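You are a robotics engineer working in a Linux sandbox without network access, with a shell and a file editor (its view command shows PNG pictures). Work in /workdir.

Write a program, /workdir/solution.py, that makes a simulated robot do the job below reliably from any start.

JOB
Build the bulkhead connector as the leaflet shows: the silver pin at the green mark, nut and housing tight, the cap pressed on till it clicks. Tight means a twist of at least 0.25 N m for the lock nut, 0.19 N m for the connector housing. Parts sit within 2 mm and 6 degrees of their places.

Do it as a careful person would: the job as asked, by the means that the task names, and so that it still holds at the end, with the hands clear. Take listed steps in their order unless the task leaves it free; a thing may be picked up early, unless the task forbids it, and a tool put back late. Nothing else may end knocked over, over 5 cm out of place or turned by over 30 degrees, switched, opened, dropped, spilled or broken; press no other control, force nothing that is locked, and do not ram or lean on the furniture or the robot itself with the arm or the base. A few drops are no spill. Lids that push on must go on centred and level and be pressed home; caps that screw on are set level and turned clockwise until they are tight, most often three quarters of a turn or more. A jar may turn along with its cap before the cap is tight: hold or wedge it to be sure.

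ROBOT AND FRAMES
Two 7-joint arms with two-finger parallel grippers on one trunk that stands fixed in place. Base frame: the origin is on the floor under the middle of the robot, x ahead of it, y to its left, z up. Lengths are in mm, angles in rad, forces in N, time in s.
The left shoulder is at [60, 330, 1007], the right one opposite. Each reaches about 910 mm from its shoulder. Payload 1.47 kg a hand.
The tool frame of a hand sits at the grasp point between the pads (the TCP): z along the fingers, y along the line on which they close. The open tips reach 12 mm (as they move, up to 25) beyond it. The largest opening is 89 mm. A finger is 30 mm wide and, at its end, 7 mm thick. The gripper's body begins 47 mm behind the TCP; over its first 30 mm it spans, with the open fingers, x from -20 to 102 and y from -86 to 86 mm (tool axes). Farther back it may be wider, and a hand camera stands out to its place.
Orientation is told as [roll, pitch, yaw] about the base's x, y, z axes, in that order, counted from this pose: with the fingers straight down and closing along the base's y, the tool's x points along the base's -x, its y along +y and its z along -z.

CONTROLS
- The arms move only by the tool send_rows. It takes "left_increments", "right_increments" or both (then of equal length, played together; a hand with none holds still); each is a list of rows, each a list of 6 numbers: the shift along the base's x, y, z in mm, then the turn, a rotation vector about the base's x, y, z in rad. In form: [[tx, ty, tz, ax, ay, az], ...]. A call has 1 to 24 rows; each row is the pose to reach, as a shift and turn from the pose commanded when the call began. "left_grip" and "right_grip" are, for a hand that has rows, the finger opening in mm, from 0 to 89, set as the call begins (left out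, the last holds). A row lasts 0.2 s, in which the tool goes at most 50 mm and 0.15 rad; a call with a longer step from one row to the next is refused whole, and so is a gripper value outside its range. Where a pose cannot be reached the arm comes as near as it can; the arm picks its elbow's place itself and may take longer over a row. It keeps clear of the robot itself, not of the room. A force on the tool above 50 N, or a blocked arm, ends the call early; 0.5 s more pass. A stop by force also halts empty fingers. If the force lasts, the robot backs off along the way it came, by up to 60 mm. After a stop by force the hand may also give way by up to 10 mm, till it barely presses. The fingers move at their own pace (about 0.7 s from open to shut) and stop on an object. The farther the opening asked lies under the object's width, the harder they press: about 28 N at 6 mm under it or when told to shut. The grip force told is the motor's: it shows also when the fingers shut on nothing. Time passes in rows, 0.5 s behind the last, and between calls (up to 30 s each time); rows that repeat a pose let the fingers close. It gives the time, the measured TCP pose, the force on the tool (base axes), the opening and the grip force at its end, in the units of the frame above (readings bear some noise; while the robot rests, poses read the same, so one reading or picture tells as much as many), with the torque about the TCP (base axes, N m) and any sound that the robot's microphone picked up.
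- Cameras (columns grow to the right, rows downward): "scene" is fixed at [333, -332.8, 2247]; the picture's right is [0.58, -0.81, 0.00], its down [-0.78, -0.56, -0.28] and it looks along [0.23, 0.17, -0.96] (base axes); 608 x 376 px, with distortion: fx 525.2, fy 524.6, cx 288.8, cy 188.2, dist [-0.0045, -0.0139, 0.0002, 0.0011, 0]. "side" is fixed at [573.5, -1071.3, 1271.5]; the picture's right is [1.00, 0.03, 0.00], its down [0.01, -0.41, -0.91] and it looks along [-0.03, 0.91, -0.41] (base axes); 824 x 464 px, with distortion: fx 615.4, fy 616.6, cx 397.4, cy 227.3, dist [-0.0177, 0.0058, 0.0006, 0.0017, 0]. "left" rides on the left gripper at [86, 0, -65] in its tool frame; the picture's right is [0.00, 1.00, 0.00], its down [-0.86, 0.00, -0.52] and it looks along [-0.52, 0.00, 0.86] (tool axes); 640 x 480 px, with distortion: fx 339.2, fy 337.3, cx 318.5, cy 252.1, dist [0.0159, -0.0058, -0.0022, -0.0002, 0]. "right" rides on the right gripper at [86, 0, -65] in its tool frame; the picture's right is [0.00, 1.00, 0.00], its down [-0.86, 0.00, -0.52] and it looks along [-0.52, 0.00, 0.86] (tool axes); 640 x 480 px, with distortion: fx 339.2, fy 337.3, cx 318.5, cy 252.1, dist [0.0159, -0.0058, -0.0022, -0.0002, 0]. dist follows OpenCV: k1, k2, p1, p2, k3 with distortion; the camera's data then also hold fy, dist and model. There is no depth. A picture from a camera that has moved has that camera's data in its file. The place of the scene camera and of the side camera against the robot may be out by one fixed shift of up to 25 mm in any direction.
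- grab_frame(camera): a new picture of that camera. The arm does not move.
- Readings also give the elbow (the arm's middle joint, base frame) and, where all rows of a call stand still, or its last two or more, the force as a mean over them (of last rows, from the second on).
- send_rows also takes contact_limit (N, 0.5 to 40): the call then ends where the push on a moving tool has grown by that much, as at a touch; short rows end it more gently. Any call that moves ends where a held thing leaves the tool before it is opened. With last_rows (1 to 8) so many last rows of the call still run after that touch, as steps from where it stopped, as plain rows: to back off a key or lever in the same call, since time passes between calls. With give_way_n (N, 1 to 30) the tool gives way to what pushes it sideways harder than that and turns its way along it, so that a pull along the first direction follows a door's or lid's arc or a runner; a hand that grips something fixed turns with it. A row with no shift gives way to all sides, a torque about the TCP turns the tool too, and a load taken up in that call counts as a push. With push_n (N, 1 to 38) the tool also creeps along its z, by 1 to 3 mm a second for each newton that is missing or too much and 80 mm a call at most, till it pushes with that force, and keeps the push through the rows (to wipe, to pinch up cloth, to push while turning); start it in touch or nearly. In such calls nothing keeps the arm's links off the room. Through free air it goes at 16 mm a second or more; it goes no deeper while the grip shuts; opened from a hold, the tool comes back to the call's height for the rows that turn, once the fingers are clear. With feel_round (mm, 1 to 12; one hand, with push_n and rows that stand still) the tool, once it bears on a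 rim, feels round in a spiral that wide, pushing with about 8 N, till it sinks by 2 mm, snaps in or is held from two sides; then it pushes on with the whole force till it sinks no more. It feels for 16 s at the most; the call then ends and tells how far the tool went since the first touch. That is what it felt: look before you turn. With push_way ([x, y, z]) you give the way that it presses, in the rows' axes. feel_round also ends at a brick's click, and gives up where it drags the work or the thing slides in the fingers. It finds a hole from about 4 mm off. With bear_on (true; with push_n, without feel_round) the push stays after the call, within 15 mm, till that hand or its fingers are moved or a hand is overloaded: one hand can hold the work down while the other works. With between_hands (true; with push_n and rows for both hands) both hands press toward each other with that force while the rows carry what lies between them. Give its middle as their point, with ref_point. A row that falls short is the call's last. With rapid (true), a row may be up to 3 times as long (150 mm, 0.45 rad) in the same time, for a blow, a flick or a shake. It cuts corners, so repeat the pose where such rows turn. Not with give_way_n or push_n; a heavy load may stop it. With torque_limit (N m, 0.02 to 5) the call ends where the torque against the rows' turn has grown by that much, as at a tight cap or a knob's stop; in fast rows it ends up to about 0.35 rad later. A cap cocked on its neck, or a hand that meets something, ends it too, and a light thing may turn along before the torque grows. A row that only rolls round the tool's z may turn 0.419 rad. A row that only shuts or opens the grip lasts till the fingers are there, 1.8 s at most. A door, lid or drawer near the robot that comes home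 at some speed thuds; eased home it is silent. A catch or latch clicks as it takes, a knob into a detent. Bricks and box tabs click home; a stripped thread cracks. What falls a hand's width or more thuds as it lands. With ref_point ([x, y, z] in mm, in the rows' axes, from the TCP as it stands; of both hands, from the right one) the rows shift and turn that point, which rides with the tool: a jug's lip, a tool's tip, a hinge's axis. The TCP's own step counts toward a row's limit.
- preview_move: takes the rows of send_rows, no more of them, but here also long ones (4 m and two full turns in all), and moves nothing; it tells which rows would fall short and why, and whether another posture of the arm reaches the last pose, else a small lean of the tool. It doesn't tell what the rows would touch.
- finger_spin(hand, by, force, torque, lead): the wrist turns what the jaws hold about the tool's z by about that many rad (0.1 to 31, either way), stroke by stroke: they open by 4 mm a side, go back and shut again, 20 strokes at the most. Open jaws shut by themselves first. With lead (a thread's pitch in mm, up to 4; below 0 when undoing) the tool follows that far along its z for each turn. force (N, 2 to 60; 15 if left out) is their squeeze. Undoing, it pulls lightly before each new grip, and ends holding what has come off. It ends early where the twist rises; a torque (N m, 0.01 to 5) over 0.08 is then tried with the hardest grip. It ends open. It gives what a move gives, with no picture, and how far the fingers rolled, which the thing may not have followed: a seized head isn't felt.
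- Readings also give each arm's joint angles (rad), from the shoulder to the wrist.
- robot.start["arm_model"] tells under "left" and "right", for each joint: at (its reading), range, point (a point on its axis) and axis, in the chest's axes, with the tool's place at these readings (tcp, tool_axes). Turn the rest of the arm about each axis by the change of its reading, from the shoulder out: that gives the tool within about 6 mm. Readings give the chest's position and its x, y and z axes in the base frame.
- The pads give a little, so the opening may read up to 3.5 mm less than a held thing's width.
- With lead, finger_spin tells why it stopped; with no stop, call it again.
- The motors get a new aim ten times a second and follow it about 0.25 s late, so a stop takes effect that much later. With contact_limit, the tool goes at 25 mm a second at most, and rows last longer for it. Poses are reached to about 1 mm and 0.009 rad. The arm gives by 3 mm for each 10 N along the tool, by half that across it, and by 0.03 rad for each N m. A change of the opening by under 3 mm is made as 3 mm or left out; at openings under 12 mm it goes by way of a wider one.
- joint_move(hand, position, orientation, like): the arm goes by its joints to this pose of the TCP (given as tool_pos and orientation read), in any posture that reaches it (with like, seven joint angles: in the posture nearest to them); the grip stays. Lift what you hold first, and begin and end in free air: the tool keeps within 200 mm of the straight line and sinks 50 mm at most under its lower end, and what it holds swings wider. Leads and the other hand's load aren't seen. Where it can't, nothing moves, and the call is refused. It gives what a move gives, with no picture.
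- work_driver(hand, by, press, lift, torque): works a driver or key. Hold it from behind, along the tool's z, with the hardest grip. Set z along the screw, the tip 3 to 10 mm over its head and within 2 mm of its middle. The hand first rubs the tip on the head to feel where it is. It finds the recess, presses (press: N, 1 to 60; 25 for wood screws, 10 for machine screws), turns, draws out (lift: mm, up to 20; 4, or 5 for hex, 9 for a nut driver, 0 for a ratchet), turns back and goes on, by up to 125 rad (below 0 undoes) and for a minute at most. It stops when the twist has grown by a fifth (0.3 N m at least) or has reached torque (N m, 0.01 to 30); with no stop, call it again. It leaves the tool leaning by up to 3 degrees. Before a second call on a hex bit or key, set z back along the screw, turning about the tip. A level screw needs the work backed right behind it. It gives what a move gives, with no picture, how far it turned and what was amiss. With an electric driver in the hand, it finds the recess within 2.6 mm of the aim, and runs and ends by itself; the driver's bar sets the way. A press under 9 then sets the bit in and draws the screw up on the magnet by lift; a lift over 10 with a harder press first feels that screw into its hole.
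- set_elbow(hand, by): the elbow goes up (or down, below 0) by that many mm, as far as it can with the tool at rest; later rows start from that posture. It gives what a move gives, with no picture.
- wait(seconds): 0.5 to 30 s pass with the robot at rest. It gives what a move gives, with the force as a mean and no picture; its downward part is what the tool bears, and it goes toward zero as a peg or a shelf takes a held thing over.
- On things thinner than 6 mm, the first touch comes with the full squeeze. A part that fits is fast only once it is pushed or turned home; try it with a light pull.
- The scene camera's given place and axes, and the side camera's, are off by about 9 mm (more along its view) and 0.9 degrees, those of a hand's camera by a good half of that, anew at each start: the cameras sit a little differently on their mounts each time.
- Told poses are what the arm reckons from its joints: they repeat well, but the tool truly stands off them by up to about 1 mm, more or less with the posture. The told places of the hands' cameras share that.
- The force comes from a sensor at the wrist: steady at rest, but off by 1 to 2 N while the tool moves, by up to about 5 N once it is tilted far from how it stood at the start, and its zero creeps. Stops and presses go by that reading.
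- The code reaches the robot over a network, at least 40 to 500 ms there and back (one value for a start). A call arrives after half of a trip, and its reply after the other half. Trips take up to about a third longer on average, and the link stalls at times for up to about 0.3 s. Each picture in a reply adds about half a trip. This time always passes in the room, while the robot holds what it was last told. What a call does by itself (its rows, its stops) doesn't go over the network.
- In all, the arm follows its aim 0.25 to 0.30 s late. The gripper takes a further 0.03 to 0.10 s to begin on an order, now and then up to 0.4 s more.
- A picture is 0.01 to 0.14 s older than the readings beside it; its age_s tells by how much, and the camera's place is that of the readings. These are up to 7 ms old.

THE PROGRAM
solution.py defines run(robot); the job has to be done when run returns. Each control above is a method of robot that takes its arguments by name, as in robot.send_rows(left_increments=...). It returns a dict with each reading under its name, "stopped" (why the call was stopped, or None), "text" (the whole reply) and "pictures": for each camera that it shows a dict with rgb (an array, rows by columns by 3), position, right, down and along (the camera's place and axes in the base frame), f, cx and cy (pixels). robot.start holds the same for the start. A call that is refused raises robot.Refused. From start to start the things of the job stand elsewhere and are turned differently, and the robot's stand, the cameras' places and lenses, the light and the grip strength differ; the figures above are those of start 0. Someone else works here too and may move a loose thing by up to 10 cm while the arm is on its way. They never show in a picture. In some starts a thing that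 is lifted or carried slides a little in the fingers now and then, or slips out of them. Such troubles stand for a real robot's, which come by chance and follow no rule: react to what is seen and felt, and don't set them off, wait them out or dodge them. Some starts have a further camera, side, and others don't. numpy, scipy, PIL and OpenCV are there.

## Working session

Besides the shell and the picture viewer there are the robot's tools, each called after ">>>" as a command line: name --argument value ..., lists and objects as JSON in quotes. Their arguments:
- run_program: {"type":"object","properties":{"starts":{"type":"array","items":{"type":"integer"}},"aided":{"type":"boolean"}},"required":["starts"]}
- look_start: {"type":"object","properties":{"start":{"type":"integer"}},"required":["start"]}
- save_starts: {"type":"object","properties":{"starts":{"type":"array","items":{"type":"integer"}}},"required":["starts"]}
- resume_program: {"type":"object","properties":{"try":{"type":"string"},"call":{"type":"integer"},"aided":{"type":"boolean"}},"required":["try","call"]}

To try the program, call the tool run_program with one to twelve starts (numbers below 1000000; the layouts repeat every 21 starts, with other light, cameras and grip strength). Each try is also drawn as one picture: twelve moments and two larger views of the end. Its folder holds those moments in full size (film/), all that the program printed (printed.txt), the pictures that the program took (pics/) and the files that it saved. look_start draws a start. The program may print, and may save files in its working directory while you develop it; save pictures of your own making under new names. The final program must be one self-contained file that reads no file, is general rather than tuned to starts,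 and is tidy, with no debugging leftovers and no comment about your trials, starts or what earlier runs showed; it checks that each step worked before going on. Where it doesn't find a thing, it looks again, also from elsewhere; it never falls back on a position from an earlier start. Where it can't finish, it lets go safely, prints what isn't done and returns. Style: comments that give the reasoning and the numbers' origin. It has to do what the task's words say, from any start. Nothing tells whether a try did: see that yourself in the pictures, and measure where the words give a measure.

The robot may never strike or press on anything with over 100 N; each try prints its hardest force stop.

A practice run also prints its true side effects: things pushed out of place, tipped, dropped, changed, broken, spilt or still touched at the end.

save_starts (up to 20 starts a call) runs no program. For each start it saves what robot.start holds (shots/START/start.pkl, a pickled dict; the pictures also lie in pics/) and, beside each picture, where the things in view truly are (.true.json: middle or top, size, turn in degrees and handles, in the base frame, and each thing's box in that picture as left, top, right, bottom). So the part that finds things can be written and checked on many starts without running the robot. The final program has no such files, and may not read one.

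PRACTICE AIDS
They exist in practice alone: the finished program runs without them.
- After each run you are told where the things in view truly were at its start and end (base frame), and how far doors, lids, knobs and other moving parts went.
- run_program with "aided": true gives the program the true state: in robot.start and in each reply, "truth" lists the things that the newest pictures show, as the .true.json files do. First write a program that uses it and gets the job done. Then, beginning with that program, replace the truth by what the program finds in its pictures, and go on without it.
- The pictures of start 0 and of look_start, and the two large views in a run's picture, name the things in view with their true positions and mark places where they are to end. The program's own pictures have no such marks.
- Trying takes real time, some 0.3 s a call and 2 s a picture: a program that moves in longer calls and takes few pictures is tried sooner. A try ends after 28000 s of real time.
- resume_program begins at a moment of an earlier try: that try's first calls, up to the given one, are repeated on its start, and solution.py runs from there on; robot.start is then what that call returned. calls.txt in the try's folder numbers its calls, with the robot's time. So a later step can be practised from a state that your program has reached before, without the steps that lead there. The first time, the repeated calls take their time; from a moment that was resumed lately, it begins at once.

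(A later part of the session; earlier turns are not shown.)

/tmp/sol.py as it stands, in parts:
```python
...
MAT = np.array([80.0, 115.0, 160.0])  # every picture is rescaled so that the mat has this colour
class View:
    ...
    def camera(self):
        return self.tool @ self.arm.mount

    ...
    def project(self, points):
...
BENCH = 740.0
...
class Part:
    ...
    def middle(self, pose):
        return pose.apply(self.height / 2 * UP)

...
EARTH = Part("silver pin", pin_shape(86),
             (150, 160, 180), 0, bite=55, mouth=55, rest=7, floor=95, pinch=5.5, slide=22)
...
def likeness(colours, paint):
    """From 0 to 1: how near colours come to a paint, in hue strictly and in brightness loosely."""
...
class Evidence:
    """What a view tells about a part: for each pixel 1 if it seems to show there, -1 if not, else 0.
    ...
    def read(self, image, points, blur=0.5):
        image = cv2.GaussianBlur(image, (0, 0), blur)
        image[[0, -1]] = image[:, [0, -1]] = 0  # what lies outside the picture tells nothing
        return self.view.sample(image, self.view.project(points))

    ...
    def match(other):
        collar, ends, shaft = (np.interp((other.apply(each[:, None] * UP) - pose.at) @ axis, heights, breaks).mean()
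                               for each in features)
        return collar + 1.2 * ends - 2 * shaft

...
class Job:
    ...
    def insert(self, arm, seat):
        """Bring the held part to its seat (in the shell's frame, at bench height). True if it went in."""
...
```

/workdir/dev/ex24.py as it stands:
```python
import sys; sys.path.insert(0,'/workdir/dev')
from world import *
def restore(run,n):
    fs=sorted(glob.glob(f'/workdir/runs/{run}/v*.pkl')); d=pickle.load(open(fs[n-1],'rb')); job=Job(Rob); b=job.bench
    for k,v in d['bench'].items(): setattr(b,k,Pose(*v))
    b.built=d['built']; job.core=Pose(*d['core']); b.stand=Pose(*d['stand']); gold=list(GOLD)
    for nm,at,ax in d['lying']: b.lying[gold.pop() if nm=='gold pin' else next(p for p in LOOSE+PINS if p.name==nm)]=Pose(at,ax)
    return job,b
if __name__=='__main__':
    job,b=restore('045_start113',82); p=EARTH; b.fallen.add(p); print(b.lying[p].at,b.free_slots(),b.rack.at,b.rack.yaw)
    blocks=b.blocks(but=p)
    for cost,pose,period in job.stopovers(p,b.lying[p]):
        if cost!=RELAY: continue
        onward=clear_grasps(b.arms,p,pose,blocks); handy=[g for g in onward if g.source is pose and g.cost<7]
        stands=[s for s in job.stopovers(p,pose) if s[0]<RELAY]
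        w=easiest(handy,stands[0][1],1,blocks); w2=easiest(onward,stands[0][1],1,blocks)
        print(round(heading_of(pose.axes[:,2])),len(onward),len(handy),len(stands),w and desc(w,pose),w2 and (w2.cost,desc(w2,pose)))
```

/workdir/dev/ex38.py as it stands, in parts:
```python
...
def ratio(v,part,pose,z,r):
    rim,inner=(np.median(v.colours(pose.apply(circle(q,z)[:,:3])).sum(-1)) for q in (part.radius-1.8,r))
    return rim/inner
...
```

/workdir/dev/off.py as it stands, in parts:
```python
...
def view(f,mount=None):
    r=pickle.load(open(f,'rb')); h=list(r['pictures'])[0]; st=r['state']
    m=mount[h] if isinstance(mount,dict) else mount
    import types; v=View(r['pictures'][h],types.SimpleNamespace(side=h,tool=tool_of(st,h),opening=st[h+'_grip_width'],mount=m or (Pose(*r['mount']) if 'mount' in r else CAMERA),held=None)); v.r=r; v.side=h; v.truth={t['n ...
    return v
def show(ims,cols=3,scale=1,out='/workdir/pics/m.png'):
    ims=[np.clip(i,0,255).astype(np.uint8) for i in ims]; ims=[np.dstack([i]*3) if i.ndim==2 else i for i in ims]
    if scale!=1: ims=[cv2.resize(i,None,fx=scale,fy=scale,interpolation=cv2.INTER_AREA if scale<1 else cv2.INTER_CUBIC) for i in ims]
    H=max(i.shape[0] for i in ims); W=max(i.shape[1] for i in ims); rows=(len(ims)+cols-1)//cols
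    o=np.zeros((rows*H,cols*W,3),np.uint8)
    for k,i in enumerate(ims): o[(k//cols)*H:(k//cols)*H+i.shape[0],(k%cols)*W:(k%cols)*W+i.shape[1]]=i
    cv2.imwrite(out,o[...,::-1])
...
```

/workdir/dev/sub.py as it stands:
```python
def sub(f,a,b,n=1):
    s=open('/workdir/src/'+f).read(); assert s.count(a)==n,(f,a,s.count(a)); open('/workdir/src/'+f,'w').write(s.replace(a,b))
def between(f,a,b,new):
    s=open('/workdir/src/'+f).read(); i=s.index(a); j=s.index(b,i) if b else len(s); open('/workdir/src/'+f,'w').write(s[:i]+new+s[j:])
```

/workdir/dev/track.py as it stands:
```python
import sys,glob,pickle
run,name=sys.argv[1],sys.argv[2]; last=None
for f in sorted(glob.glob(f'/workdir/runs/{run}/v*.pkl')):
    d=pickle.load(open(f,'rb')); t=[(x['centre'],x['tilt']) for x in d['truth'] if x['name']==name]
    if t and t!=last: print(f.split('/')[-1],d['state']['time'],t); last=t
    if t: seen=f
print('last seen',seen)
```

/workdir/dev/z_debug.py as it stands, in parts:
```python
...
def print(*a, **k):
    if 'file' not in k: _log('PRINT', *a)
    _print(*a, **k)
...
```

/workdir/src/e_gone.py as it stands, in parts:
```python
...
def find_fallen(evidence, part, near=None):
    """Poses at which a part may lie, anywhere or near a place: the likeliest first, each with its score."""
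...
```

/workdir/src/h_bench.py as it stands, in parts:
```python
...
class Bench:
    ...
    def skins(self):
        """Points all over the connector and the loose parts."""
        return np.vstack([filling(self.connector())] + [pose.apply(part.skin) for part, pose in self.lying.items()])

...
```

```bash
cd /workdir; grep -n -A14 "set_down \[ 674.9" runs/078_start199/log.txt | cut -c1-160 | tail -14;  grep -n -A26 "set_down \[ 674.9" runs/078_start199/log.txt | cut -c1-160 | tail -12; cat > dev/ex59.py <<'EOF'
import glob,re,collections
C=collections.defaultdict(lambda:[0,0])
for f in sorted(glob.glob('/workdir/runs/*/log.txt')):
    if int(f.split('/')[3][:3])<40: continue
    L=open(f).read().split('\n')
    for i,l in enumerate(L):
        m=re.match(r' take (gold|silver) pin \w+ h(-?\d+) lean (-?\d+) -> h(-?\d+) lean (-?\d+) gap (\d+).* tilt ([\d.]+) to',l)
        if m and float(m[7])>50:
            rest=[]
            for x in L[i+1:]:
                if x.startswith(' take') or 'SEEK' in x or 'holes' in x: break
                rest.append(x)
            r='\n'.join(rest); bad='did not close' in r or 'touched' in r; slip='slipped' in r
            gap=int(m[6]); lean=abs(int(m[3]))
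            k=(0 if gap<9 else 25 if gap<16 else 45, 'lean<=33' if lean<=33 else 'lean<=42' if lean<=42 else 'lean>42')
            C[k][0]+=1; C[k][1]+=bad or slip
            if bad or slip: print(f.split('/')[3],l[:110],'close' if 'did not close' in r else 'touch' if bad else 'slip')
for k in sorted(C): print(k,C[k])
EOF
python dev/ex59.py
```

```text
85-    r lower t1061 n18 [ 619.3 -399.5  801.8] e [-0.4  0.4  0.4] h0 F [ 0.9 -1.2  0.9] Mz 0.02 w 6.0 21.1 
86-    r grip t1062 n1 [ 619.1 -399.5  801.8] e [-0.2  0.   0. ] h0 F [ 1.  -1.2  0.9] Mz 0.02 w 16.0 0.0 
87-  look v032__look_at call 127
88-  look v033__seek_fallen call 130
89-  look v034__seek_fallen call 132
90-  look v035__seek_fallen call 135
91-  look v036__seek_fallen call 137
92-  find_fallen 1.40 4 [925.7  15.8 753.5] tilt 106
93-  find_fallen 1.39 4 [ 908.8 -267.9  757.6] tilt 88
94-  find_fallen 1.12 4 [901.7 -96.1 756.7] tilt 110
95-  look v037__look_at call 139
96-  find_fallen 2.32 5 [ 911.3 -263.   750.7] tilt 99
97-  SEEK silver pin trust False True fallen True [ 910.8 -209.2  742.2] yaw -168.5 tilt 81.0 axis h-89 err [277.2 147.8   4.8] dyaw 0.0 truetilt 88 cpu 11
98-    r lower t1110 n25 [ 904.8 -284.7  793.2] e [-0.1  0.1 14.9] h-0 F [ 1.1 -0.7  2. ] Mz 0.02 w 0.0 15.3 ['stopped in row 13 (right hand): F']
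99-    r drag t1115 n21 [ 884.8 -232.5  772.9] e [ -0.7   0.7 -20.3] h-0 F [ 1.1 -1.1  1.7] Mz 0.05 w 0.0 15.8 
100-  look v038__look_at call 147
101-  look v039__seek_fallen call 150
102-  look v040__seek_fallen call 152
103-  look v041__seek_fallen call 155
104-  look v042__seek_fallen call 157
105-  find_fallen 1.44 4 [ 909.2 -264.6  756.8] tilt 102
106-  find_fallen 1.28 4 [911.3   6.3 781. ] tilt 45
107-  find_fallen 0.88 4 [ 925.  -106.3  762.8] tilt 107
108-  look v043__look_at call 159
109-  find_fallen 2.38 5 [ 914.  -269.   749.6] tilt 95
110-  SEEK silver pin trust False True fallen True [ 913.1 -324.3  754.3] yaw -179.1 tilt 94.8 axis h89 err [279.8 117.1   6.7] dyaw 0.0 truetilt 88 cpu 11
042_start105  take gold pin right h-73 lean 7 -> h-0 lean -19 gap 7 [ 670.4 -140.7  778.4] yaw -173.9 tilt 116.1 to [ 621.  close
042_start105  take gold pin right h59 lean 21 -> h-120 lean 19 gap 7 [ 564.6 -329.   742.6] yaw -34.5 tilt 87.6 to [ 600.5  slip
042_start105  take gold pin right h60 lean 21 -> h-120 lean 19 gap 7 [ 559.5 -324.4  742.8] yaw 6.2 tilt 88.0 to [ 600.5 -2 slip
042_start105  take gold pin right h46 lean 8 -> h-120 lean 6 gap 7 [ 540.9 -317.3  742.4] yaw -105.1 tilt 87.5 to [ 600.5 - close
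042_start105  take gold pin right h47 lean 8 -> h-120 lean 6 gap 7 [ 541.  -319.1  743.1] yaw -42.8 tilt 88.4 to [ 600.5 -3 close
042_start105  take gold pin right h47 lean 8 -> h-120 lean 6 gap 7 [ 542.2 -318.9  742.6] yaw -19.9 tilt 88.0 to [ 600.5 -3 close
042_start105  take gold pin right h47 lean 8 -> h-120 lean 6 gap 7 [ 542.  -319.3  743.1] yaw -36.5 tilt 88.2 to [ 600.5 -3 close
042_start105  take gold pin right h45 lean 8 -> h-120 lean 6 gap 7 [ 541.5 -318.   742.5] yaw 156.8 tilt 87.7 to [ 600.5 -3 close
042_start105  take gold pin right h46 lean 7 -> h-120 lean 6 gap 7 [ 542.  -319.   742.8] yaw -43.4 tilt 88.6 to [ 600.5 -3 close
042_start105  take gold pin right h45 lean 9 -> h-120 lean 6 gap 7 [ 541.2 -318.9  742.2] yaw 134.4 tilt 87.1 to [ 600.5 -3 close
043_start105  take gold pin right h60 lean 21 -> h60 lean 21 gap 7 [ 565.7 -329.3  743. ] yaw -28.5 tilt 88.3 to [ 565.7 -3 slip
043_start105  take gold pin right h65 lean -17 -> h65 lean -17 gap 7 [ 562.3 -325.9  743.2] yaw 127.0 tilt 88.4 to [ 562.3  slip
044_start105  take gold pin right h56 lean 21 -> h56 lean 21 gap 7 [ 570.1 -331.3  743.2] yaw -32.6 tilt 88.5 to [ 570.1 -3 slip
046_start113  take silver pin right h100 lean 21 -> h-60 lean 19 gap 23 [ 816.8 -163.5  746. ] yaw 6.7 tilt 88.0 to [ 558.8 close
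046_start113  take silver pin right h87 lean 22 -> h-60 lean 19 gap 23 [ 812.2 -173.2  745.7] yaw -171.2 tilt 86.9 to [ 558 close
066_start182  take gold pin right h-13 lean 30 -> h128 lean -59 gap 23 [ 641.3 -112.6  743.6] yaw 76.3 tilt 88.6 to [ 644.4 close
066_start182  take gold pin right h-29 lean 33 -> h127 lean -59 gap 14 [ 638.8 -129.8  747.2] yaw 63.1 tilt 92.4 to [ 644.6 slip
066_start182  take gold pin right h-31 lean 34 -> h127 lean -59 gap 14 [ 641.2 -129.3  746.8] yaw 59.7 tilt 93.0 to [ 644.7 slip
066_start182  take gold pin right h-32 lean 35 -> h127 lean -59 gap 14 [ 640.5 -129.4  748.1] yaw -110.4 tilt 94.0 to [ 644 slip
066_start182  take gold pin right h-34 lean 35 -> h127 lean -59 gap 20 [ 639.2 -129.8  748.2] yaw -123.8 tilt 93.8 to [ 644 slip
066_start182  take gold pin right h-36 lean 36 -> h127 lean -59 gap 14 [ 642.5 -129.3  748.9] yaw -109.4 tilt 94.6 to [ 644 slip
066_start182  take gold pin right h-37 lean 36 -> h127 lean -59 gap 14 [ 639.4 -128.8  749. ] yaw 48.8 tilt 95.1 to [ 645.1 slip
066_start182  take gold pin right h-39 lean 34 -> h127 lean -59 gap 14 [ 636.3 -129.4  747.2] yaw -139.7 tilt 93.2 to [ 644 slip
066_start182  take gold pin right h-39 lean 36 -> h127 lean -59 gap 14 [ 638.4 -128.7  749.2] yaw -99.9 tilt 94.5 to [ 645. slip
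066_start190  take gold pin right h91 lean 30 -> h127 lean -59 gap 7 [ 580.8 -259.3  743.6] yaw -178.5 tilt 89.5 to [ 644.6 slip
066_start191  take gold pin right h-71 lean -11 -> h-90 lean 19 gap 7 [ 655.1 -107.   741.9] yaw 42.1 tilt 60.5 to [ 580.   slip
071_start196  take gold pin right h89 lean 29 -> h131 lean -59 gap 7 [ 576.4 -209.6  742.3] yaw -7.9 tilt 88.0 to [645.4 -9 close
071_start196  take gold pin right h-18 lean 6 -> h-90 lean 6 gap 7 [ 660.  -134.3  772.6] yaw -107.8 tilt 90.4 to [ 580.  - slip
071_start196  take gold pin right h89 lean 29 -> h131 lean -59 gap 7 [ 581.4 -207.7  742.1] yaw 23.8 tilt 87.8 to [645.5 -9 slip
071_start199  take silver pin right h90 lean 50 -> h84 lean -38 gap 7 [ 680.7 -333.1  743.5] yaw 5.4 tilt 88.4 to [ 685.2 - slip
074_start101  take silver pin right h120 lean 36 -> h-97 lean -52 gap 11 [ 558.6 -262.7  743.4] yaw -150.2 tilt 87.8 to [ 6 slip
074_start193  take gold pin right h89 lean 29 -> h124 lean -59 gap 7 [ 581.6 -257.6  742.6] yaw 6.8 tilt 88.1 to [ 645.4 -1 slip
074_start193  take gold pin right h75 lean 36 -> h-90 lean 19 gap 7 [ 671.3 -125.3  745.8] yaw -169.9 tilt 72.9 to [ 580.   slip
074_start193  take gold pin left h40 lean 47 -> h90 lean 45 gap 4 [ 589.4 -139.1  742.7] yaw 133.3 tilt 88.2 to [660.  259. touch
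074_start198  take silver pin right h90 lean 51 -> h84 lean -38 gap 7 [ 661.5 -359.1  744.7] yaw 175.2 tilt 89.1 to [ 685.2 slip
078_start199  take silver pin right h121 lean 49 -> h-66 lean -38 gap 23 [ 749.  -184.   744.3] yaw 27.2 tilt 87.4 to [ 685 close
078_start199  take silver pin right h84 lean 44 -> h84 lean -45 gap 14 [ 819.6 -176.2  745.5] yaw 173.1 tilt 89.2 to [ 685. close
078_start199  take silver pin right h96 lean 49 -> h-66 lean -38 gap 23 [845.4 -81.8 744.5] yaw 2.2 tilt 86.9 to [ 685.3 -2 close
(0, 'lean<=33') [135, 19]
(0, 'lean<=42') [13, 1]
(0, 'lean>42') [16, 3]
(25, 'lean<=33') [7, 1]
(25, 'lean<=42') [14, 7]
(25, 'lean>42') [2, 1]
(45, 'lean<=33') [5, 3]
(45, 'lean<=42') [1, 1]
(45, 'lean>42') [4, 2]
```

```bash
cd /workdir; cat src/e_gone.py
```

```text
# ---------------------------------------------------------------------------------------------
# Finding a part that has fallen, however it has come to lie
# ---------------------------------------------------------------------------------------------

def hue_of(colours):
    return colours / (np.sum(colours, axis=-1, keepdims=True) + 1.0)


class Evidence:
    """What a view tells about a part: for each pixel 1 if it seems to show there, -1 if not, else 0.

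    It shows where the colour suits it and, given an earlier view from the same place, has changed.
    Beyond the mat and around the doubtful points other things may have that colour or explain the change."""

    def __init__(self, view, part, doubtful, before=None):
        rgb = cv2.GaussianBlur(view.rgb, (0, 0), 0.6)
        off_part, off_mat = (np.linalg.norm(hue_of(rgb) - hue_of(np.array(paint)), axis=-1)
                             for paint in (part.paint, MAT))
        suits = np.clip((np.minimum(2 * off_mat, 0.16) - off_part) / 0.04, -1, 1)
        if part is GASKET:  # black has no hue to speak of
            suits = np.clip((70 - rgb.max(axis=-1)) / 12, -1, 1)
        if part is UPPER:  # its walls, in the shade, are a still deeper blue
            suits = np.maximum(suits, np.clip((hue_of(rgb)[..., 2] - 0.6) / 0.04, -1, 1))
        if part is NUT:  # it mirrors the mat
            suits = np.maximum(suits, 0.1 * np.sign(0.05 - off_mat))
        shows = suits if before is None else np.minimum(suits, self._changed(view, rgb, before))
        doubt = np.ones(rgb.shape[:2], np.uint8)
        mat = cv2.findNonZero(cv2.erode((likeness(rgb, MAT) > 0.5).astype(np.uint8), np.ones((7, 7))))
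        if mat is not None:
            cv2.fillConvexPoly(doubt, cv2.convexHull(mat), 0)
        doubtful = doubtful[view.inside(view.project(doubtful))]
        for pixel, depth in zip(view.project(doubtful), view.camera.inverse().apply(doubtful)[:, 2]):
            cv2.circle(doubt, tuple(pixel.astype(int)), int(5 * view.lens[0, 0] / max(depth, 50)), 1, -1)
        self.view = view
        self.inside = (np.where(doubt, np.minimum(suits, 0), shows) * view.free).astype(np.float32)
        # Edges, as complex numbers at twice their angle so that their sign does not matter.
        down, right = np.gradient(np.log(rgb + 30), axis=(0, 1))
        grain = ((right + 1j * down) ** 2).sum(axis=-1)
        grain *= np.where(doubt, 1, cv2.dilate(shows, np.ones((7, 7))) > 0) * view.free / (np.abs(grain) + 0.1 ** 2)
        self.grain = np.dstack([grain.real, grain.imag]).astype(np.float32)

    @staticmethod
    def _changed(view, rgb, before):
        corners = view.camera.at * [1, 1, 0] + lattice([-150, 150], [-150, 150], [BENCH + 10])
        warp = cv2.getPerspectiveTransform(*(v.project(corners).astype(np.float32) for v in (before, view)))
        old = cv2.warpPerspective(cv2.GaussianBlur(before.rgb, (0, 0), 0.6), warp, tuple(view.size))
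        near = np.ones((3, 3))  # the two pictures agree to a pixel
        ratio = np.maximum((rgb + 20) / (cv2.dilate(old, near) + 20), (cv2.erode(old, near) + 20) / (rgb + 20))
        return np.clip((ratio.max(axis=-1) - 1.15) / 0.07, -1, 1)

    def read(self, image, points, blur=0.5):
        image = cv2.GaussianBlur(image, (0, 0), blur)
        image[[0, -1]] = image[:, [0, -1]] = 0  # what lies outside the picture tells nothing
        return self.view.sample(image, self.view.project(points))

    def outlined(self, points, tangents, blur=0.7):
        """From -1 to 1: how far the picture's edges run along these tangents rather than across."""
        along = unit(self.view.project(points + tangents) - self.view.project(points)) @ [1, 1j]
        return -np.real((self.read(self.grain, points, blur) @ [1, -1j]) * along ** 2).mean(axis=-1)


def find_fallen(evidence, part, near=None):
    """Poses at which a part may lie, anywhere or near a place: the likeliest first, each with its score."""
    places = (lattice(span(*BENCH_X, 5), span(*BENCH_Y, 5), BENCH + span(3, 63, 10)) if near is None
              else near + lattice(*[span(-45, 45, 3)] * 3))
    places = places[np.argsort(-sum(each.read(np.maximum(each.inside, 0), places) for each in evidence))[:300]]
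    found = []
    while len(places) and len(found) < (3 if near is None else 1):
        found.append(likeliest_pose(evidence, part, places, near))
        # A spot that only seems likely draws all poses to itself, so the next search goes without it.
        places = places[np.linalg.norm(places - part.middle(found[-1][1]), axis=1) > 70]
    return sorted(found, key=lambda item: -item[0])


def telling(part, skin):
    """Which points of a part's skin can be told from the mat: the lowest third of a standing pin mirrors it."""
    heights = skin[..., 2] - skin[..., 2].min(axis=-1, keepdims=True)
    return (part not in PINS) | (heights > part.height / 3) | (heights.max(axis=-1, keepdims=True) < 0.9 * part.height)


def likeliest_pose(evidence, part, places, near):
    """In how many views a part shows at its likeliest pose, and that pose.

    A crowd of chance poses that touch these places is improved by steps of shrinking size, keeping the best."""
    chance, ways = np.random.default_rng(0), np.array([UP, level(0), level(60), level(120)])
    rims = [circle(radius, z) for *radii, low, high in part.shape.tubes for radius in radii if radius
            for z in (low, high)]
    rims = chance.permutation(np.vstack([*rims, *(() if part.period else part.shape.marks)]))[:120]
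    skin, edge = (points - part.height / 2 * UP for points in (chance.permutation(part.skin)[:120], rims[:, :3]))
    turns = Rotation.from_quat(chance.normal(size=(4000, 4)))
    middles = chance.choice(places, 4000) - turns.apply(chance.choice(skin, 4000))
    for spread in np.geomspace(10, 0.4, 30):
        axes = turns.as_matrix().transpose(0, 2, 1)
        walls, edges = middles[:, None] + skin @ axes, middles[:, None] + edge @ axes
        scores = -0.05 * np.maximum(BENCH - walls[..., 2].min(axis=1), 0)
        if near is not None:
            scores -= 0.05 * np.maximum(np.linalg.norm(middles - near, axis=1) - 30, 0)
        for each in evidence:
            # While the steps are large, a miss must cost little, or thin parts would never be met.
            score = each.read(np.maximum(each.inside, -0.4 / spread), walls, 0.5 + spread / 4)
            score = (score * telling(part, walls)).mean(axis=1)
            if part in PINS:  # seen end on, it would fit into any speck
                score *= np.linalg.norm(np.cross(turns.apply(UP), unit(middles - each.view.camera.at)), axis=1)
            else:
                score += (1 + spread / 3) * each.outlined(edges, rims[:, 6:] @ axes, 0.5 + spread / 2)
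            scores += score
        # A squat part looks much the same however it lies until the fit is close, so some of each kind are kept.
        order = np.argsort(-scores)
        kinds = np.abs(axes[order, 2] @ ways.T).argmax(axis=1)[:, None] == range(len(ways))
        best = order[(np.arange(len(order)) < 40) | (np.cumsum(kinds, axis=0)[kinds] <= 16)]
        parents = np.tile(best, 10)
        steps = spread * chance.normal(size=(len(parents), 6)) * chance.uniform(size=(len(parents), 1))
        steps[:len(best)] = 0
        middles = middles[parents] + steps[:, :3]
        turns = Rotation.from_rotvec(steps[:, 3:] / np.hypot(part.radius, part.height / 2)) * turns[parents]
    pose = Pose(middles[0] - turns[0].apply(part.height / 2 * UP), turns[0].as_matrix())
    skin = pose.apply(part.skin)
    return sum(each.read(each.inside, skin[telling(part, skin)]).mean()
               + (part not in PINS) * each.outlined(pose.apply(rims[:, :3]), rims[:, 6:] @ pose.axes.T)
               for each in evidence), pose


def by_its_collar(views, pin, pose):
    """A pin's pose slid along its axis, and reversed if need be, till collar and ends lie where its shine breaks."""
    heights, axis, breaks = span(-30, pin.height + 30, 0.5), pose.axes[:, 2], 0
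    for view in views:
        side = unit(np.cross(axis, pin.middle(pose) - view.camera.at))
        strip = pose.at + heights[:, None, None] * axis + span(-2, 2, 0.5)[:, None] * side
        below, above = (np.log(view.colours(strip + step * axis) + 30) for step in (-1.5, 1.5))
        breaks += (np.minimum(np.linalg.norm(above - below, axis=-1), 0.6) * view.shows(strip)).mean(axis=1)
    features = (span(46, 50, 0.5), np.r_[span(-1, 2, 0.5), pin.height - span(-1, 2, 0.5)],
                np.r_[span(6, 42, 1), span(54, pin.height - 6, 1)])

    def match(other):
        collar, ends, shaft = (np.interp((other.apply(each[:, None] * UP) - pose.at) @ axis, heights, breaks).mean()
                               for each in features)
        return collar + 1.2 * ends - 2 * shaft

    return max((way.shifted(slide * axis) for way in (pose, pin.upended(pose)) for slide in span(-18, 18, 1)),
               key=match)


def right_way_up(evidence, part, pose):
    """Of a pose and its reverse, the one with the green mark, the relief or the wide end in place."""
    _, radius, low, high = max(part.shape.tubes, key=lambda tube: tube[1])

    def relief(view, pose):
        facing = unit(view.camera.at - pose.at) @ pose.axes[:, 2]
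        rings = [pose.apply(circle(r, high if facing > 0 else low)[:, :3]) for r in (radius - 1.8, part.relief[0])]
        rim, inner = (np.median(view.colours(ring).sum(axis=1)) + 1 for ring in rings)
        return view.shows(rings[0]).all() * facing ** 3 * np.log(part.relief[1] * inner / rim)

    def cue(pose):
        if part.relief:
            return sum(relief(each.view, pose) for each in evidence)
        if part is LOWER:
            face = pose.apply(circle(17, part.height)[:, :3])
            return max(np.sort(each.view.colours(face) @ GREENNESS)[-3] for each in evidence)
        rings = pose.apply([circle(radius, low + z)[:, :3] for z in span(-3, 5, 1)])
        return sum(each.read(each.inside, rings) for each in evidence).mean(axis=1).max() + 2 * pose.axes[2, 2]

    # Whichever way round a disc was fitted, it is its wide rim that was matched.
    return max(pose, part.upended(pose @ Pose(bool(part.relief) * (high - part.height) * UP)), key=cue)
```

```bash
cd /workdir; cat dev/vm.py; cat dev/ex41.py | head -30; python dev/vm.py '078_start199/03[3-7]'; grep -n "BENCH_X\|^MAT\|BENCH =" src/*.py | head
```

```text
"""vm.py run pattern... : montage of saved views (cropped), with the held part's believed outline"""
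import sys; sys.path.insert(0,'/workdir/dev')
from off import *
PARTS={p.name:p for p in LOOSE+PINS}
if __name__=='__main__':
    a=sys.argv[1:]; full='-f' in a; a=[x for x in a if x!='-f']
    fs=[]
    for x in a:
        r,p=x.split('/'); fs+=sorted(glob.glob(f'/workdir/runs/{r}*/v*{p}*.pkl'))
    ims=[]
    for f in fs[:24]:
        v=view(f); im=255*(np.clip(v.rgb,0,255)/255)**.8
        ims.append(label(im if full else im[100:460,120:520],f.split('/')[-2]+'\n'+os.path.basename(f)[:-4]))
    show(ims,3 if full else 5)
import sys; sys.path.insert(0,'/workdir/dev')
from ex24 import *
def evid(run,k0,part):
    fs=sorted(glob.glob(f'/workdir/runs/{run}/v*.pkl'))
    n=next(i for i,f in enumerate(fs) if 'survey' not in f)
    _,b0=restore(run,n+1); job,b=restore(run,k0+1)
    doubt=np.vstack([b0.skins(),b.skins()]); ev=[]
    for k in range(4):
        v,o=view(fs[k0+k]),view(fs[k]); o.arm.mount=v.arm.mount; ev.append(Evidence(v,part,doubt,o))
    return ev
if __name__=='__main__':
    ev=evid('058_start202',22,NUT)
    places=lattice(span(*BENCH_X, 5), span(*BENCH_Y, 5), BENCH + span(3, 63, 10))
    sc=sum(each.read(np.maximum(each.inside, 0), places) for each in ev); top=np.argsort(-sc)[:300]
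    print(sc[top][[0,50,150,299]], (np.linalg.norm(places[top]-[617,231,769],axis=1)<36).sum())
    s,p=find_fallen(ev,NUT); print(s,NUT.middle(p),p.tilt)
    s,p=find_fallen(ev,NUT,near=np.array([617,231,769.])); print(s,NUT.middle(p),p.tilt)
    show([127+127*e.inside for e in ev[:2]],2)
src/b_view.py:7:MAT = np.array([80.0, 115.0, 160.0])  # every picture is rescaled so that the mat has this colour
src/d_things.py:8:BENCH = 740.0
src/d_things.py:9:BENCH_X, BENCH_Y = (480, 1020), (-660, 620)  # the part of the bench that is searched
src/e_find.py:25:    xs, ys = span(*BENCH_X, cell), span(*BENCH_Y, cell)
src/e_gone.py:66:    places = (lattice(span(*BENCH_X, 5), span(*BENCH_Y, 5), BENCH + span(3, 63, 10)) if near is None
src/g_plan.py:53:    grid = lattice(span(*BENCH_X, 4), span(*BENCH_Y, 4), [BENCH])
```

View /workdir/pics/m.png

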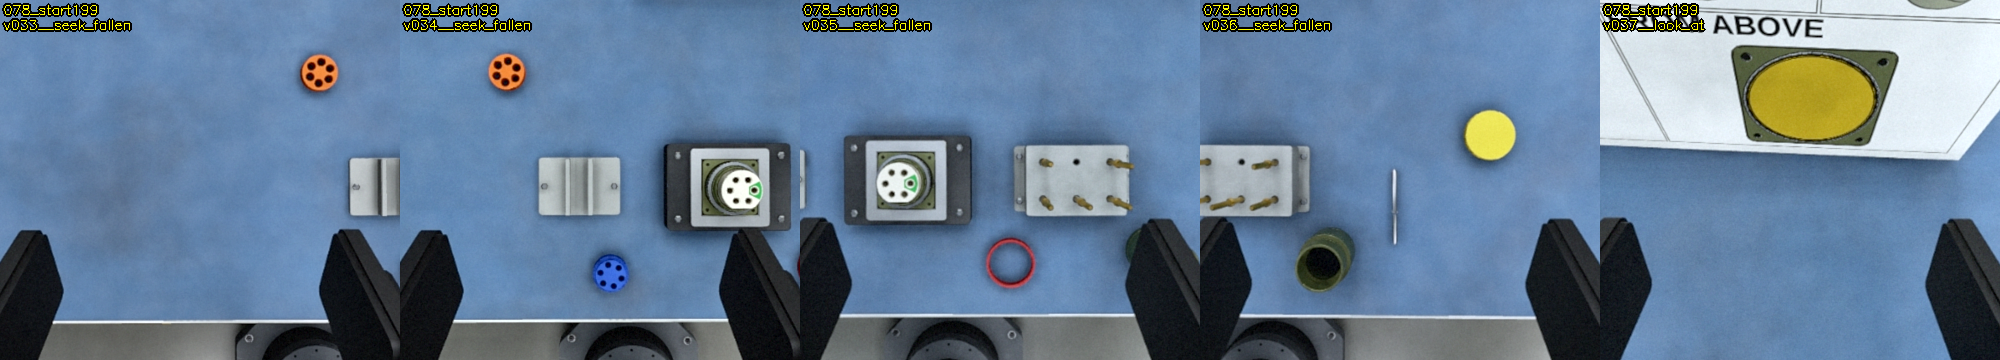

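```bash
cd /workdir; cat > dev/ex60.py <<'EOF'
import sys; sys.path.insert(0,'/workdir/dev')
from ex24 import *
f0=sorted(glob.glob('/workdir/runs/074_start199/v*.pkl')); f1=sorted(glob.glob('/workdir/runs/078_start199/v*.pkl'))
n=next(i for i,f in enumerate(f0) if 'survey' not in f)
_,b0=restore('074_start199',n+1); job,b=restore('074_start199',52)
doubt=np.vstack([b0.skins(),b.skins()]); ims=[]
def evs(k0):
    ev=[]
    for k in range(4):
        v,o=view(f1[k0+k]),view(f0[k]); o.arm.mount=v.arm.mount; ev.append(Evidence(v,EARTH,doubt,o))
    return ev
if __name__=='__main__':
    idx=[i for i,f in enumerate(f1) if 'seek_fallen' in f][::4]; print(idx)
    for k0 in idx[3:5]:
        ev=evs(k0); ims+=[ev[2].view.rgb,127+127*ev[2].inside,127+127*ev[3].inside]
    ims+=[view(f0[2]).rgb]
    show(ims,3)
EOF
python dev/ex60.py; python dev/track.py 078_start199 'connector leaflet' | head -20;  python dev/track.py 074_start199 'connector leaflet' | head -20
```

```text
[1, 10, 19, 26, 32, 38, 44, 50, 56]
v001__look_at.pkl 727.9 [([973.0, -144.0, 873.0], 0)]
v026__look_at.pkl 944.8 [([976.0, -145.0, 873.0], 0)]
v032__look_at.pkl 1067.5 [([1001.0, -150.0, 873.0], 0)]
v038__look_at.pkl 1122.6 [([1002.0, -150.0, 873.0], 0)]
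v044__look_at.pkl 1178.7 [([1004.0, -149.0, 873.0], 0)]
v050__look_at.pkl 1233.7 [([1005.0, -149.0, 873.0], 0)]
v056__look_at.pkl 1288.5 [([1007.0, -148.0, 873.0], 0)]
last seen /workdir/runs/078_start199/v061__look_at.pkl
v002_survey_look_at.pkl 13.3 [([973.0, -144.0, 873.0], 0)]
last seen /workdir/runs/074_start199/v056_pins_look_at.pkl
```

View /workdir/pics/m.png

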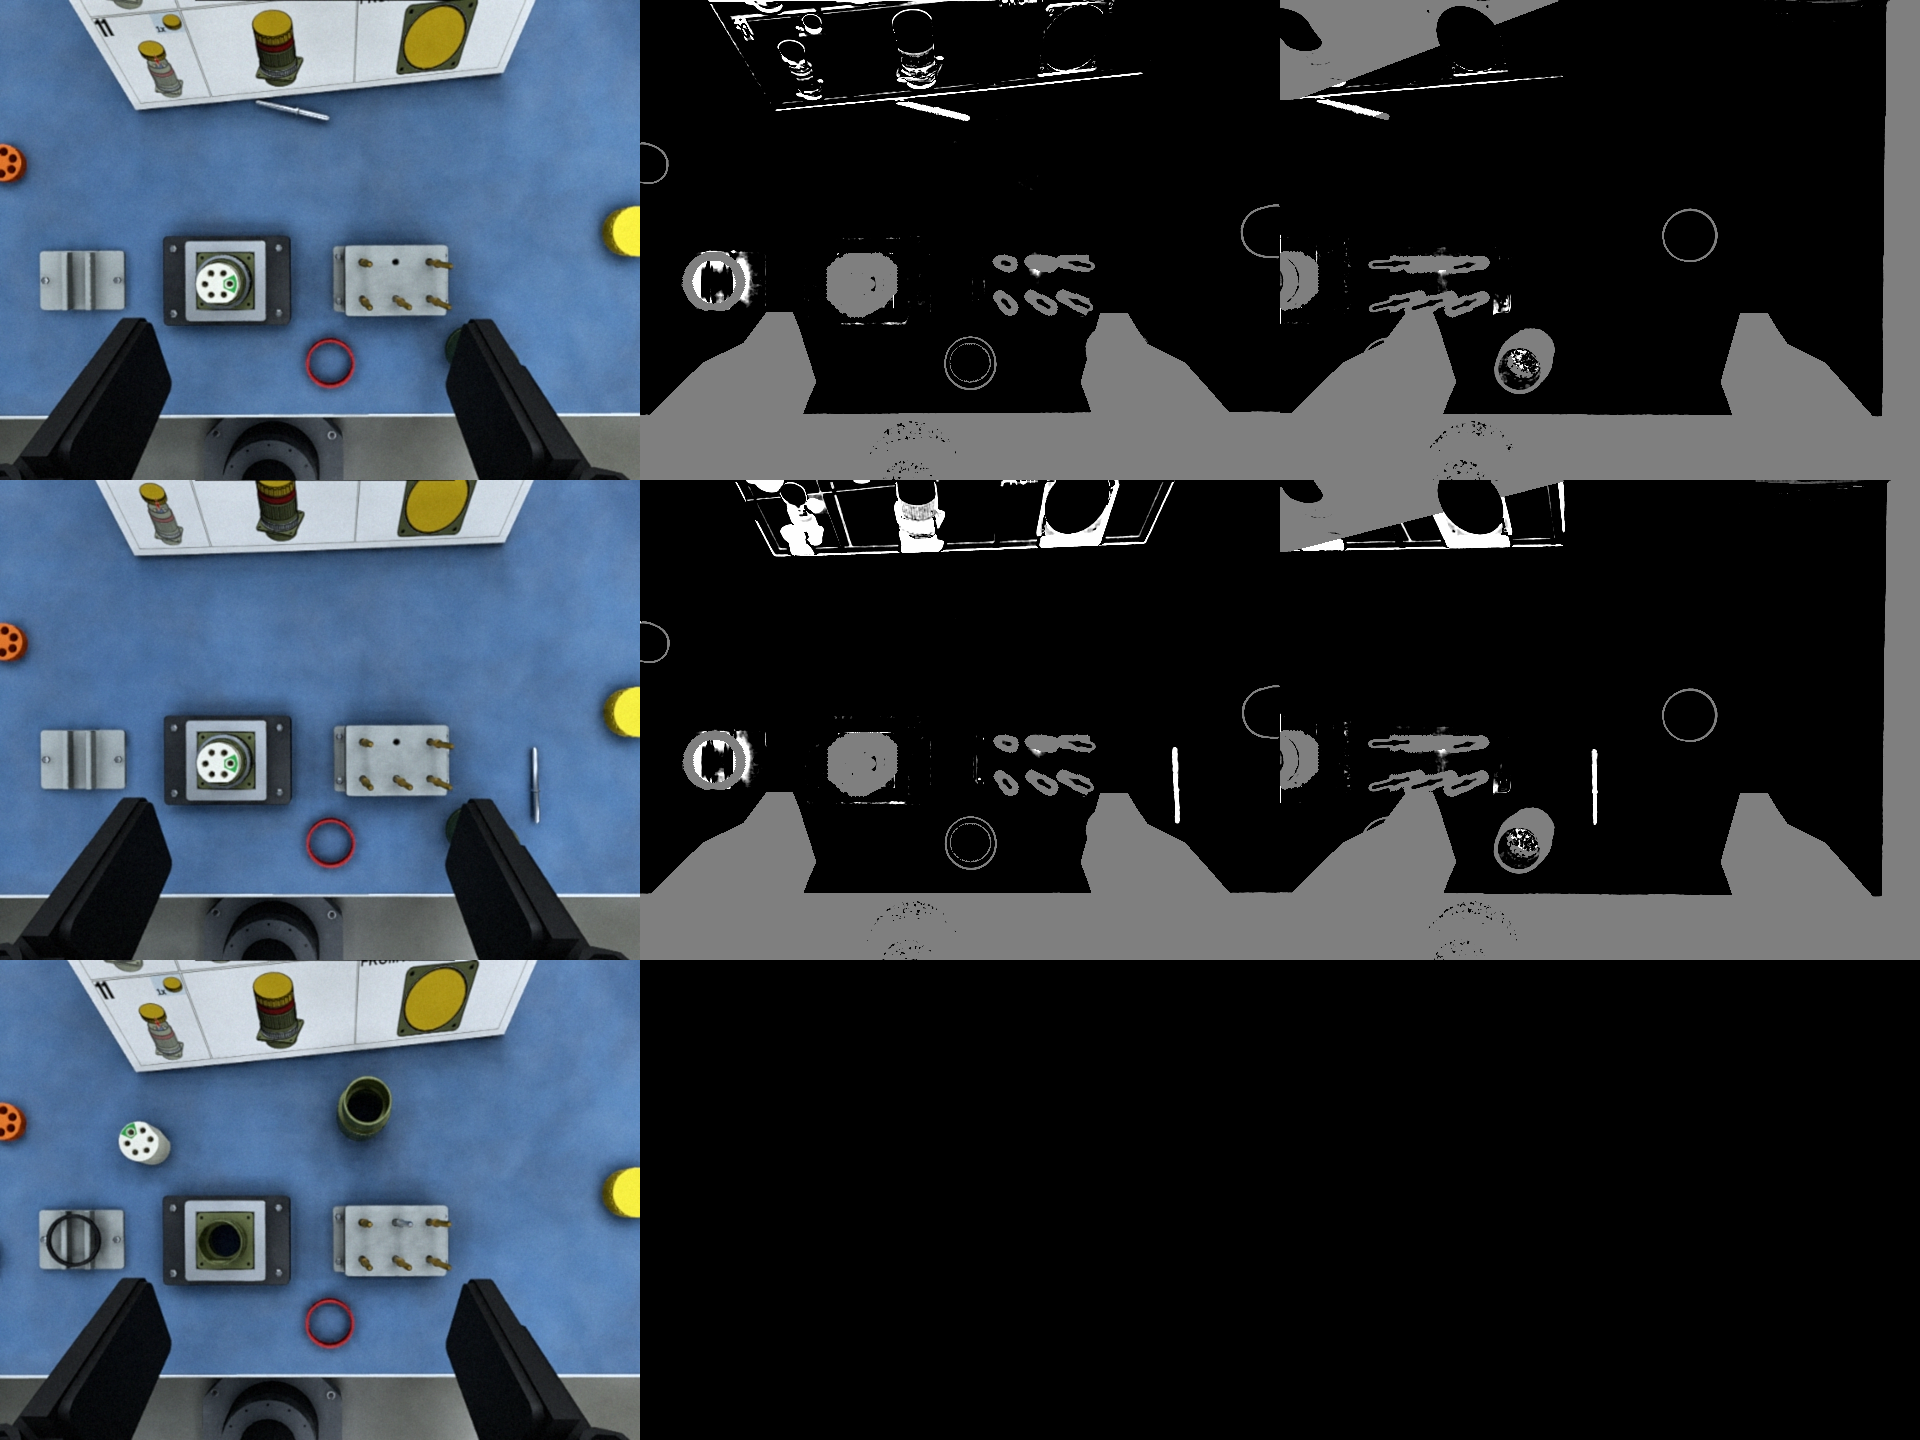

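```bash
cd /workdir; cat src/b_view.py; sed -n 1,50p src/e_find.py; cat dev/ex24.py | head -30
```

```text
# ---------------------------------------------------------------------------------------------
# Pictures
# ---------------------------------------------------------------------------------------------

MAT = np.array([80.0, 115.0, 160.0])  # every picture is rescaled so that the mat has this colour


class View:
    """A hand camera's picture, with the pose of the tool that took it."""

    def __init__(self, picture, arm):
        self.arm, self.tool, self.opening = arm, arm.tool, arm.opening
        self.lens = np.array([[picture["f"], 0, picture["cx"]],
                              [0, picture.get("fy", picture["f"]), picture["cy"]], [0, 0, 1]])
        self.distortion = np.array(picture.get("dist", np.zeros(5)), float)
        rgb = np.asarray(picture["rgb"], np.float32)
        red, green, blue = np.moveaxis(cv2.blur(rgb, (5, 5))[::4, ::4], 2, 0)
        bluish = (blue > 1.3 * red) & (blue > 1.1 * green) & (green > 1.1 * red) & (blue > 50)
        mat = np.median(rgb[::4, ::4][bluish], axis=0) if bluish.mean() > 0.03 else MAT
        self.rgb = rgb * (MAT / mat).astype(np.float32)
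        self.size = np.array(rgb.shape[1::-1])
        self.free = self._not_fingers()

    @property
    def camera(self):
        return self.tool @ self.arm.mount

    def _not_fingers(self):
        free = np.ones(self.rgb.shape[:2], np.uint8)
        for side in (1, -1):
            points = finger_points(self.opening, side)
            backs = tip_reach(self.opening) - points[:, 2]
            for back in range(0, 60, 6):
                self._blank(free, self.tool.apply(points[np.abs(backs - back - 3) < 4]))
        return cv2.erode(free, np.ones((3, 3), np.uint8))

    def _blank(self, free, points):
        cv2.fillConvexPoly(free, cv2.convexHull(np.round(self.project(points)).astype(np.int32)), 0)

    def without(self, *clouds):
        """The same picture, leaving out what these clouds of points hide."""
        view = copy.copy(self)
        view.free = self.free.copy()
        for points in clouds:
            self._blank(view.free, points)
        return view

    def project(self, points):
        camera = self.camera
        local = (points - camera.at) @ camera.axes
        depth = np.maximum(local[..., 2], 1.0)
        x, y = local[..., 0] / depth, local[..., 1] / depth
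        k1, k2, p1, p2, k3 = self.distortion
        r2 = np.minimum(x * x + y * y, 2.5)  # the lens model only holds inside the picture
        bulge = 1 + r2 * (k1 + r2 * (k2 + r2 * k3))
        xd = x * bulge + 2 * p1 * x * y + p2 * (r2 + 2 * x * x)
        yd = y * bulge + p1 * (r2 + 2 * y * y) + 2 * p2 * x * y
        return np.stack([xd, yd], -1) * np.diag(self.lens)[:2] + self.lens[:2, 2]

    def inside(self, pixels, margin=3):
        return np.all((pixels > margin) & (pixels < self.size - 1 - margin), axis=-1)

    def sample(self, image, pixels):
        """The image's values at these pixels, interpolated."""
        count = pixels.size // 2
        rows = np.resize(np.clip(pixels, -9, 9999).astype(np.float32), (count // 256 + 1, 256, 2))
        values = cv2.remap(image, rows, None, cv2.INTER_LINEAR, borderMode=cv2.BORDER_REPLICATE)
        return values.reshape(-1, *image.shape[2:])[:count].reshape(pixels.shape[:-1] + image.shape[2:])

    def shows(self, points):
        """Which points lie in the picture and clear of the fingers."""
        pixels = self.project(points)
        return self.inside(pixels) & (self.sample(self.free, pixels) > 0)

    def colours(self, points):
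        return self.sample(self.rgb, self.project(points))

    def shade(self, weights, blur):
        """The picture as one weighted sum of red, green and blue."""
        return cv2.GaussianBlur(self.rgb @ np.array(weights, np.float32), (0, 0), blur)


# ---------------------------------------------------------------------------------------------
# Finding things in a picture
# ---------------------------------------------------------------------------------------------

def likeness(colours, paint):
    """From 0 to 1: how near colours come to a paint, in hue strictly and in brightness loosely."""
    paint, total = np.array(paint, float), colours.sum(axis=-1, keepdims=True) + 1.0
    hue = paint / paint.sum()
    allowed = 0.045 + 0.3 * np.linalg.norm(hue - 1 / 3)  # strong colours vary more
    off_hue = np.linalg.norm(colours / total - hue, axis=-1) / allowed
    off_light = np.log(total[..., 0] / paint.sum()) / (11 * allowed)
    return np.exp(-off_hue ** 2 - off_light ** 4)


def painted(view, points, paint):
    """The mean likeness to a paint of those points that the picture shows."""
    shown = points[view.shows(points)]
    return likeness(view.colours(shown), paint).mean() if len(shown) else 0.0


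def likely_places(view, height, paint, on, off, count=4, cell=2.0):
    """Places where the picture, laid onto a level plane, has the paint at the points on and not at off."""
    xs, ys = span(*BENCH_X, cell), span(*BENCH_Y, cell)
    grid = np.stack(np.meshgrid(xs, ys, [height], indexing="ij"), -1)[:, :, 0]
    shown, colours = view.shows(grid), view.colours(grid)
    reach = int(np.abs(off[:, :2]).max() / cell) + 2
    kernel = np.zeros((2 * reach + 1,) * 2, np.float32)
    for points, weight in ((on, 1.0), (off, -1.0)):
        np.add.at(kernel, tuple(np.round(points[:, :2] / cell).astype(int).T + reach), weight / len(points))
    score = cv2.filter2D((likeness(colours, paint) * shown).astype(np.float32), -1, kernel)
    # Things lie on the mat, unlike their pictures on the leaflet.
    mat = (likeness(colours, MAT) * shown).astype(np.float32)
    window = (2 * reach + 25,) * 2
    score *= cv2.blur(mat, window) > 0.2 * cv2.blur(shown.astype(np.float32), window)
    peaks = (score == ndimage.maximum_filter(score, 25)) & (score > 0.08)
    return grid[peaks][np.argsort(-score[peaks])[:count]]


def around(pose, reach, step, turns=(0,)):
    """The pose itself first, then level shifts and turns of it."""
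    shifts = lattice(span(-reach, reach, step), span(-reach, reach, step), [0])
    return [pose] + [Pose(pose.at + shift, axes) for axes in [spin(turn) @ pose.axes for turn in turns]
                     for shift in shifts]


def find_block(view, shape, paint, on, off):
    """The fixture's plate or the rack: both are bolted down roughly square to the bench."""
    found = []
import sys; sys.path.insert(0,'/workdir/dev')
from world import *
def restore(run,n):
    fs=sorted(glob.glob(f'/workdir/runs/{run}/v*.pkl')); d=pickle.load(open(fs[n-1],'rb')); job=Job(Rob); b=job.bench
    for k,v in d['bench'].items(): setattr(b,k,Pose(*v))
    b.built=d['built']; job.core=Pose(*d['core']); b.stand=Pose(*d['stand']); gold=list(GOLD)
    for nm,at,ax in d['lying']: b.lying[gold.pop() if nm=='gold pin' else next(p for p in LOOSE+PINS if p.name==nm)]=Pose(at,ax)
    return job,b
if __name__=='__main__':
    job,b=restore('045_start113',82); p=EARTH; b.fallen.add(p); print(b.lying[p].at,b.free_slots(),b.rack.at,b.rack.yaw)
    blocks=b.blocks(but=p)
    for cost,pose,period in job.stopovers(p,b.lying[p]):
        if cost!=RELAY: continue
        onward=clear_grasps(b.arms,p,pose,blocks); handy=[g for g in onward if g.source is pose and g.cost<7]
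        stands=[s for s in job.stopovers(p,pose) if s[0]<RELAY]
        w=easiest(handy,stands[0][1],1,blocks); w2=easiest(onward,stands[0][1],1,blocks)
        print(round(heading_of(pose.axes[:,2])),len(onward),len(handy),len(stands),w and desc(w,pose),w2 and (w2.cost,desc(w2,pose)))
```

```bash
cd /workdir; cat > dev/ed15.py <<'EOF'
import sys; sys.path.insert(0,'/workdir/dev')
from sub import *
sub('e_gone.py', '''        return np.clip((ratio.max(axis=-1) - 1.15) / 0.07, -1, 1)
''', '''        changed = np.clip((ratio.max(axis=-1) - 1.15) / 0.07, -1, 1)
        # The leaflet stands far out and is wider than any part. At the least nudge all its print would seem new.
        far = slice(int(view.project(np.array([800, view.camera.at[1], BENCH]))[1]))
        leaflet = cv2.morphologyEx(np.uint8(likeness(rgb[far], MAT) < 0.3), cv2.MORPH_OPEN, np.ones((15, 85)))
        changed[far][cv2.dilate(leaflet, np.ones((5, 5))) > 0] = -1
        return changed
''')
EOF
python dev/ed15.py; cat >> dev/ex60.py <<'EOF'
    for k0 in idx[3:5]:
        print([(round(s,2),EARTH.middle(p)) for s,p in find_fallen(evs(k0),EARTH)])
EOF
sed -i 's/ims+=\[view(f0\[2\]).rgb\]/pass/; s/ims+=\[ev\[2\].view.rgb,/ims+=[127+127*ev[1].inside,/' dev/ex60.py; python dev/ex60.py
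```

```text
[1, 10, 19, 26, 32, 38, 44, 50, 56]
[(np.float64(1.76), array([ 861.76, -124.36,  743.26])), (np.float64(1.58), array([ 862.07, -122.67,  744.15])), (np.float64(1.58), array([ 862.07, -122.67,  744.15]))]
[(np.float64(0.83), array([ 635.27, -399.76,  745.71])), (np.float64(0.83), array([ 634.35, -399.17,  745.1 ])), (np.float64(-0.21), array([681.06, 104.52, 766.43]))]
```

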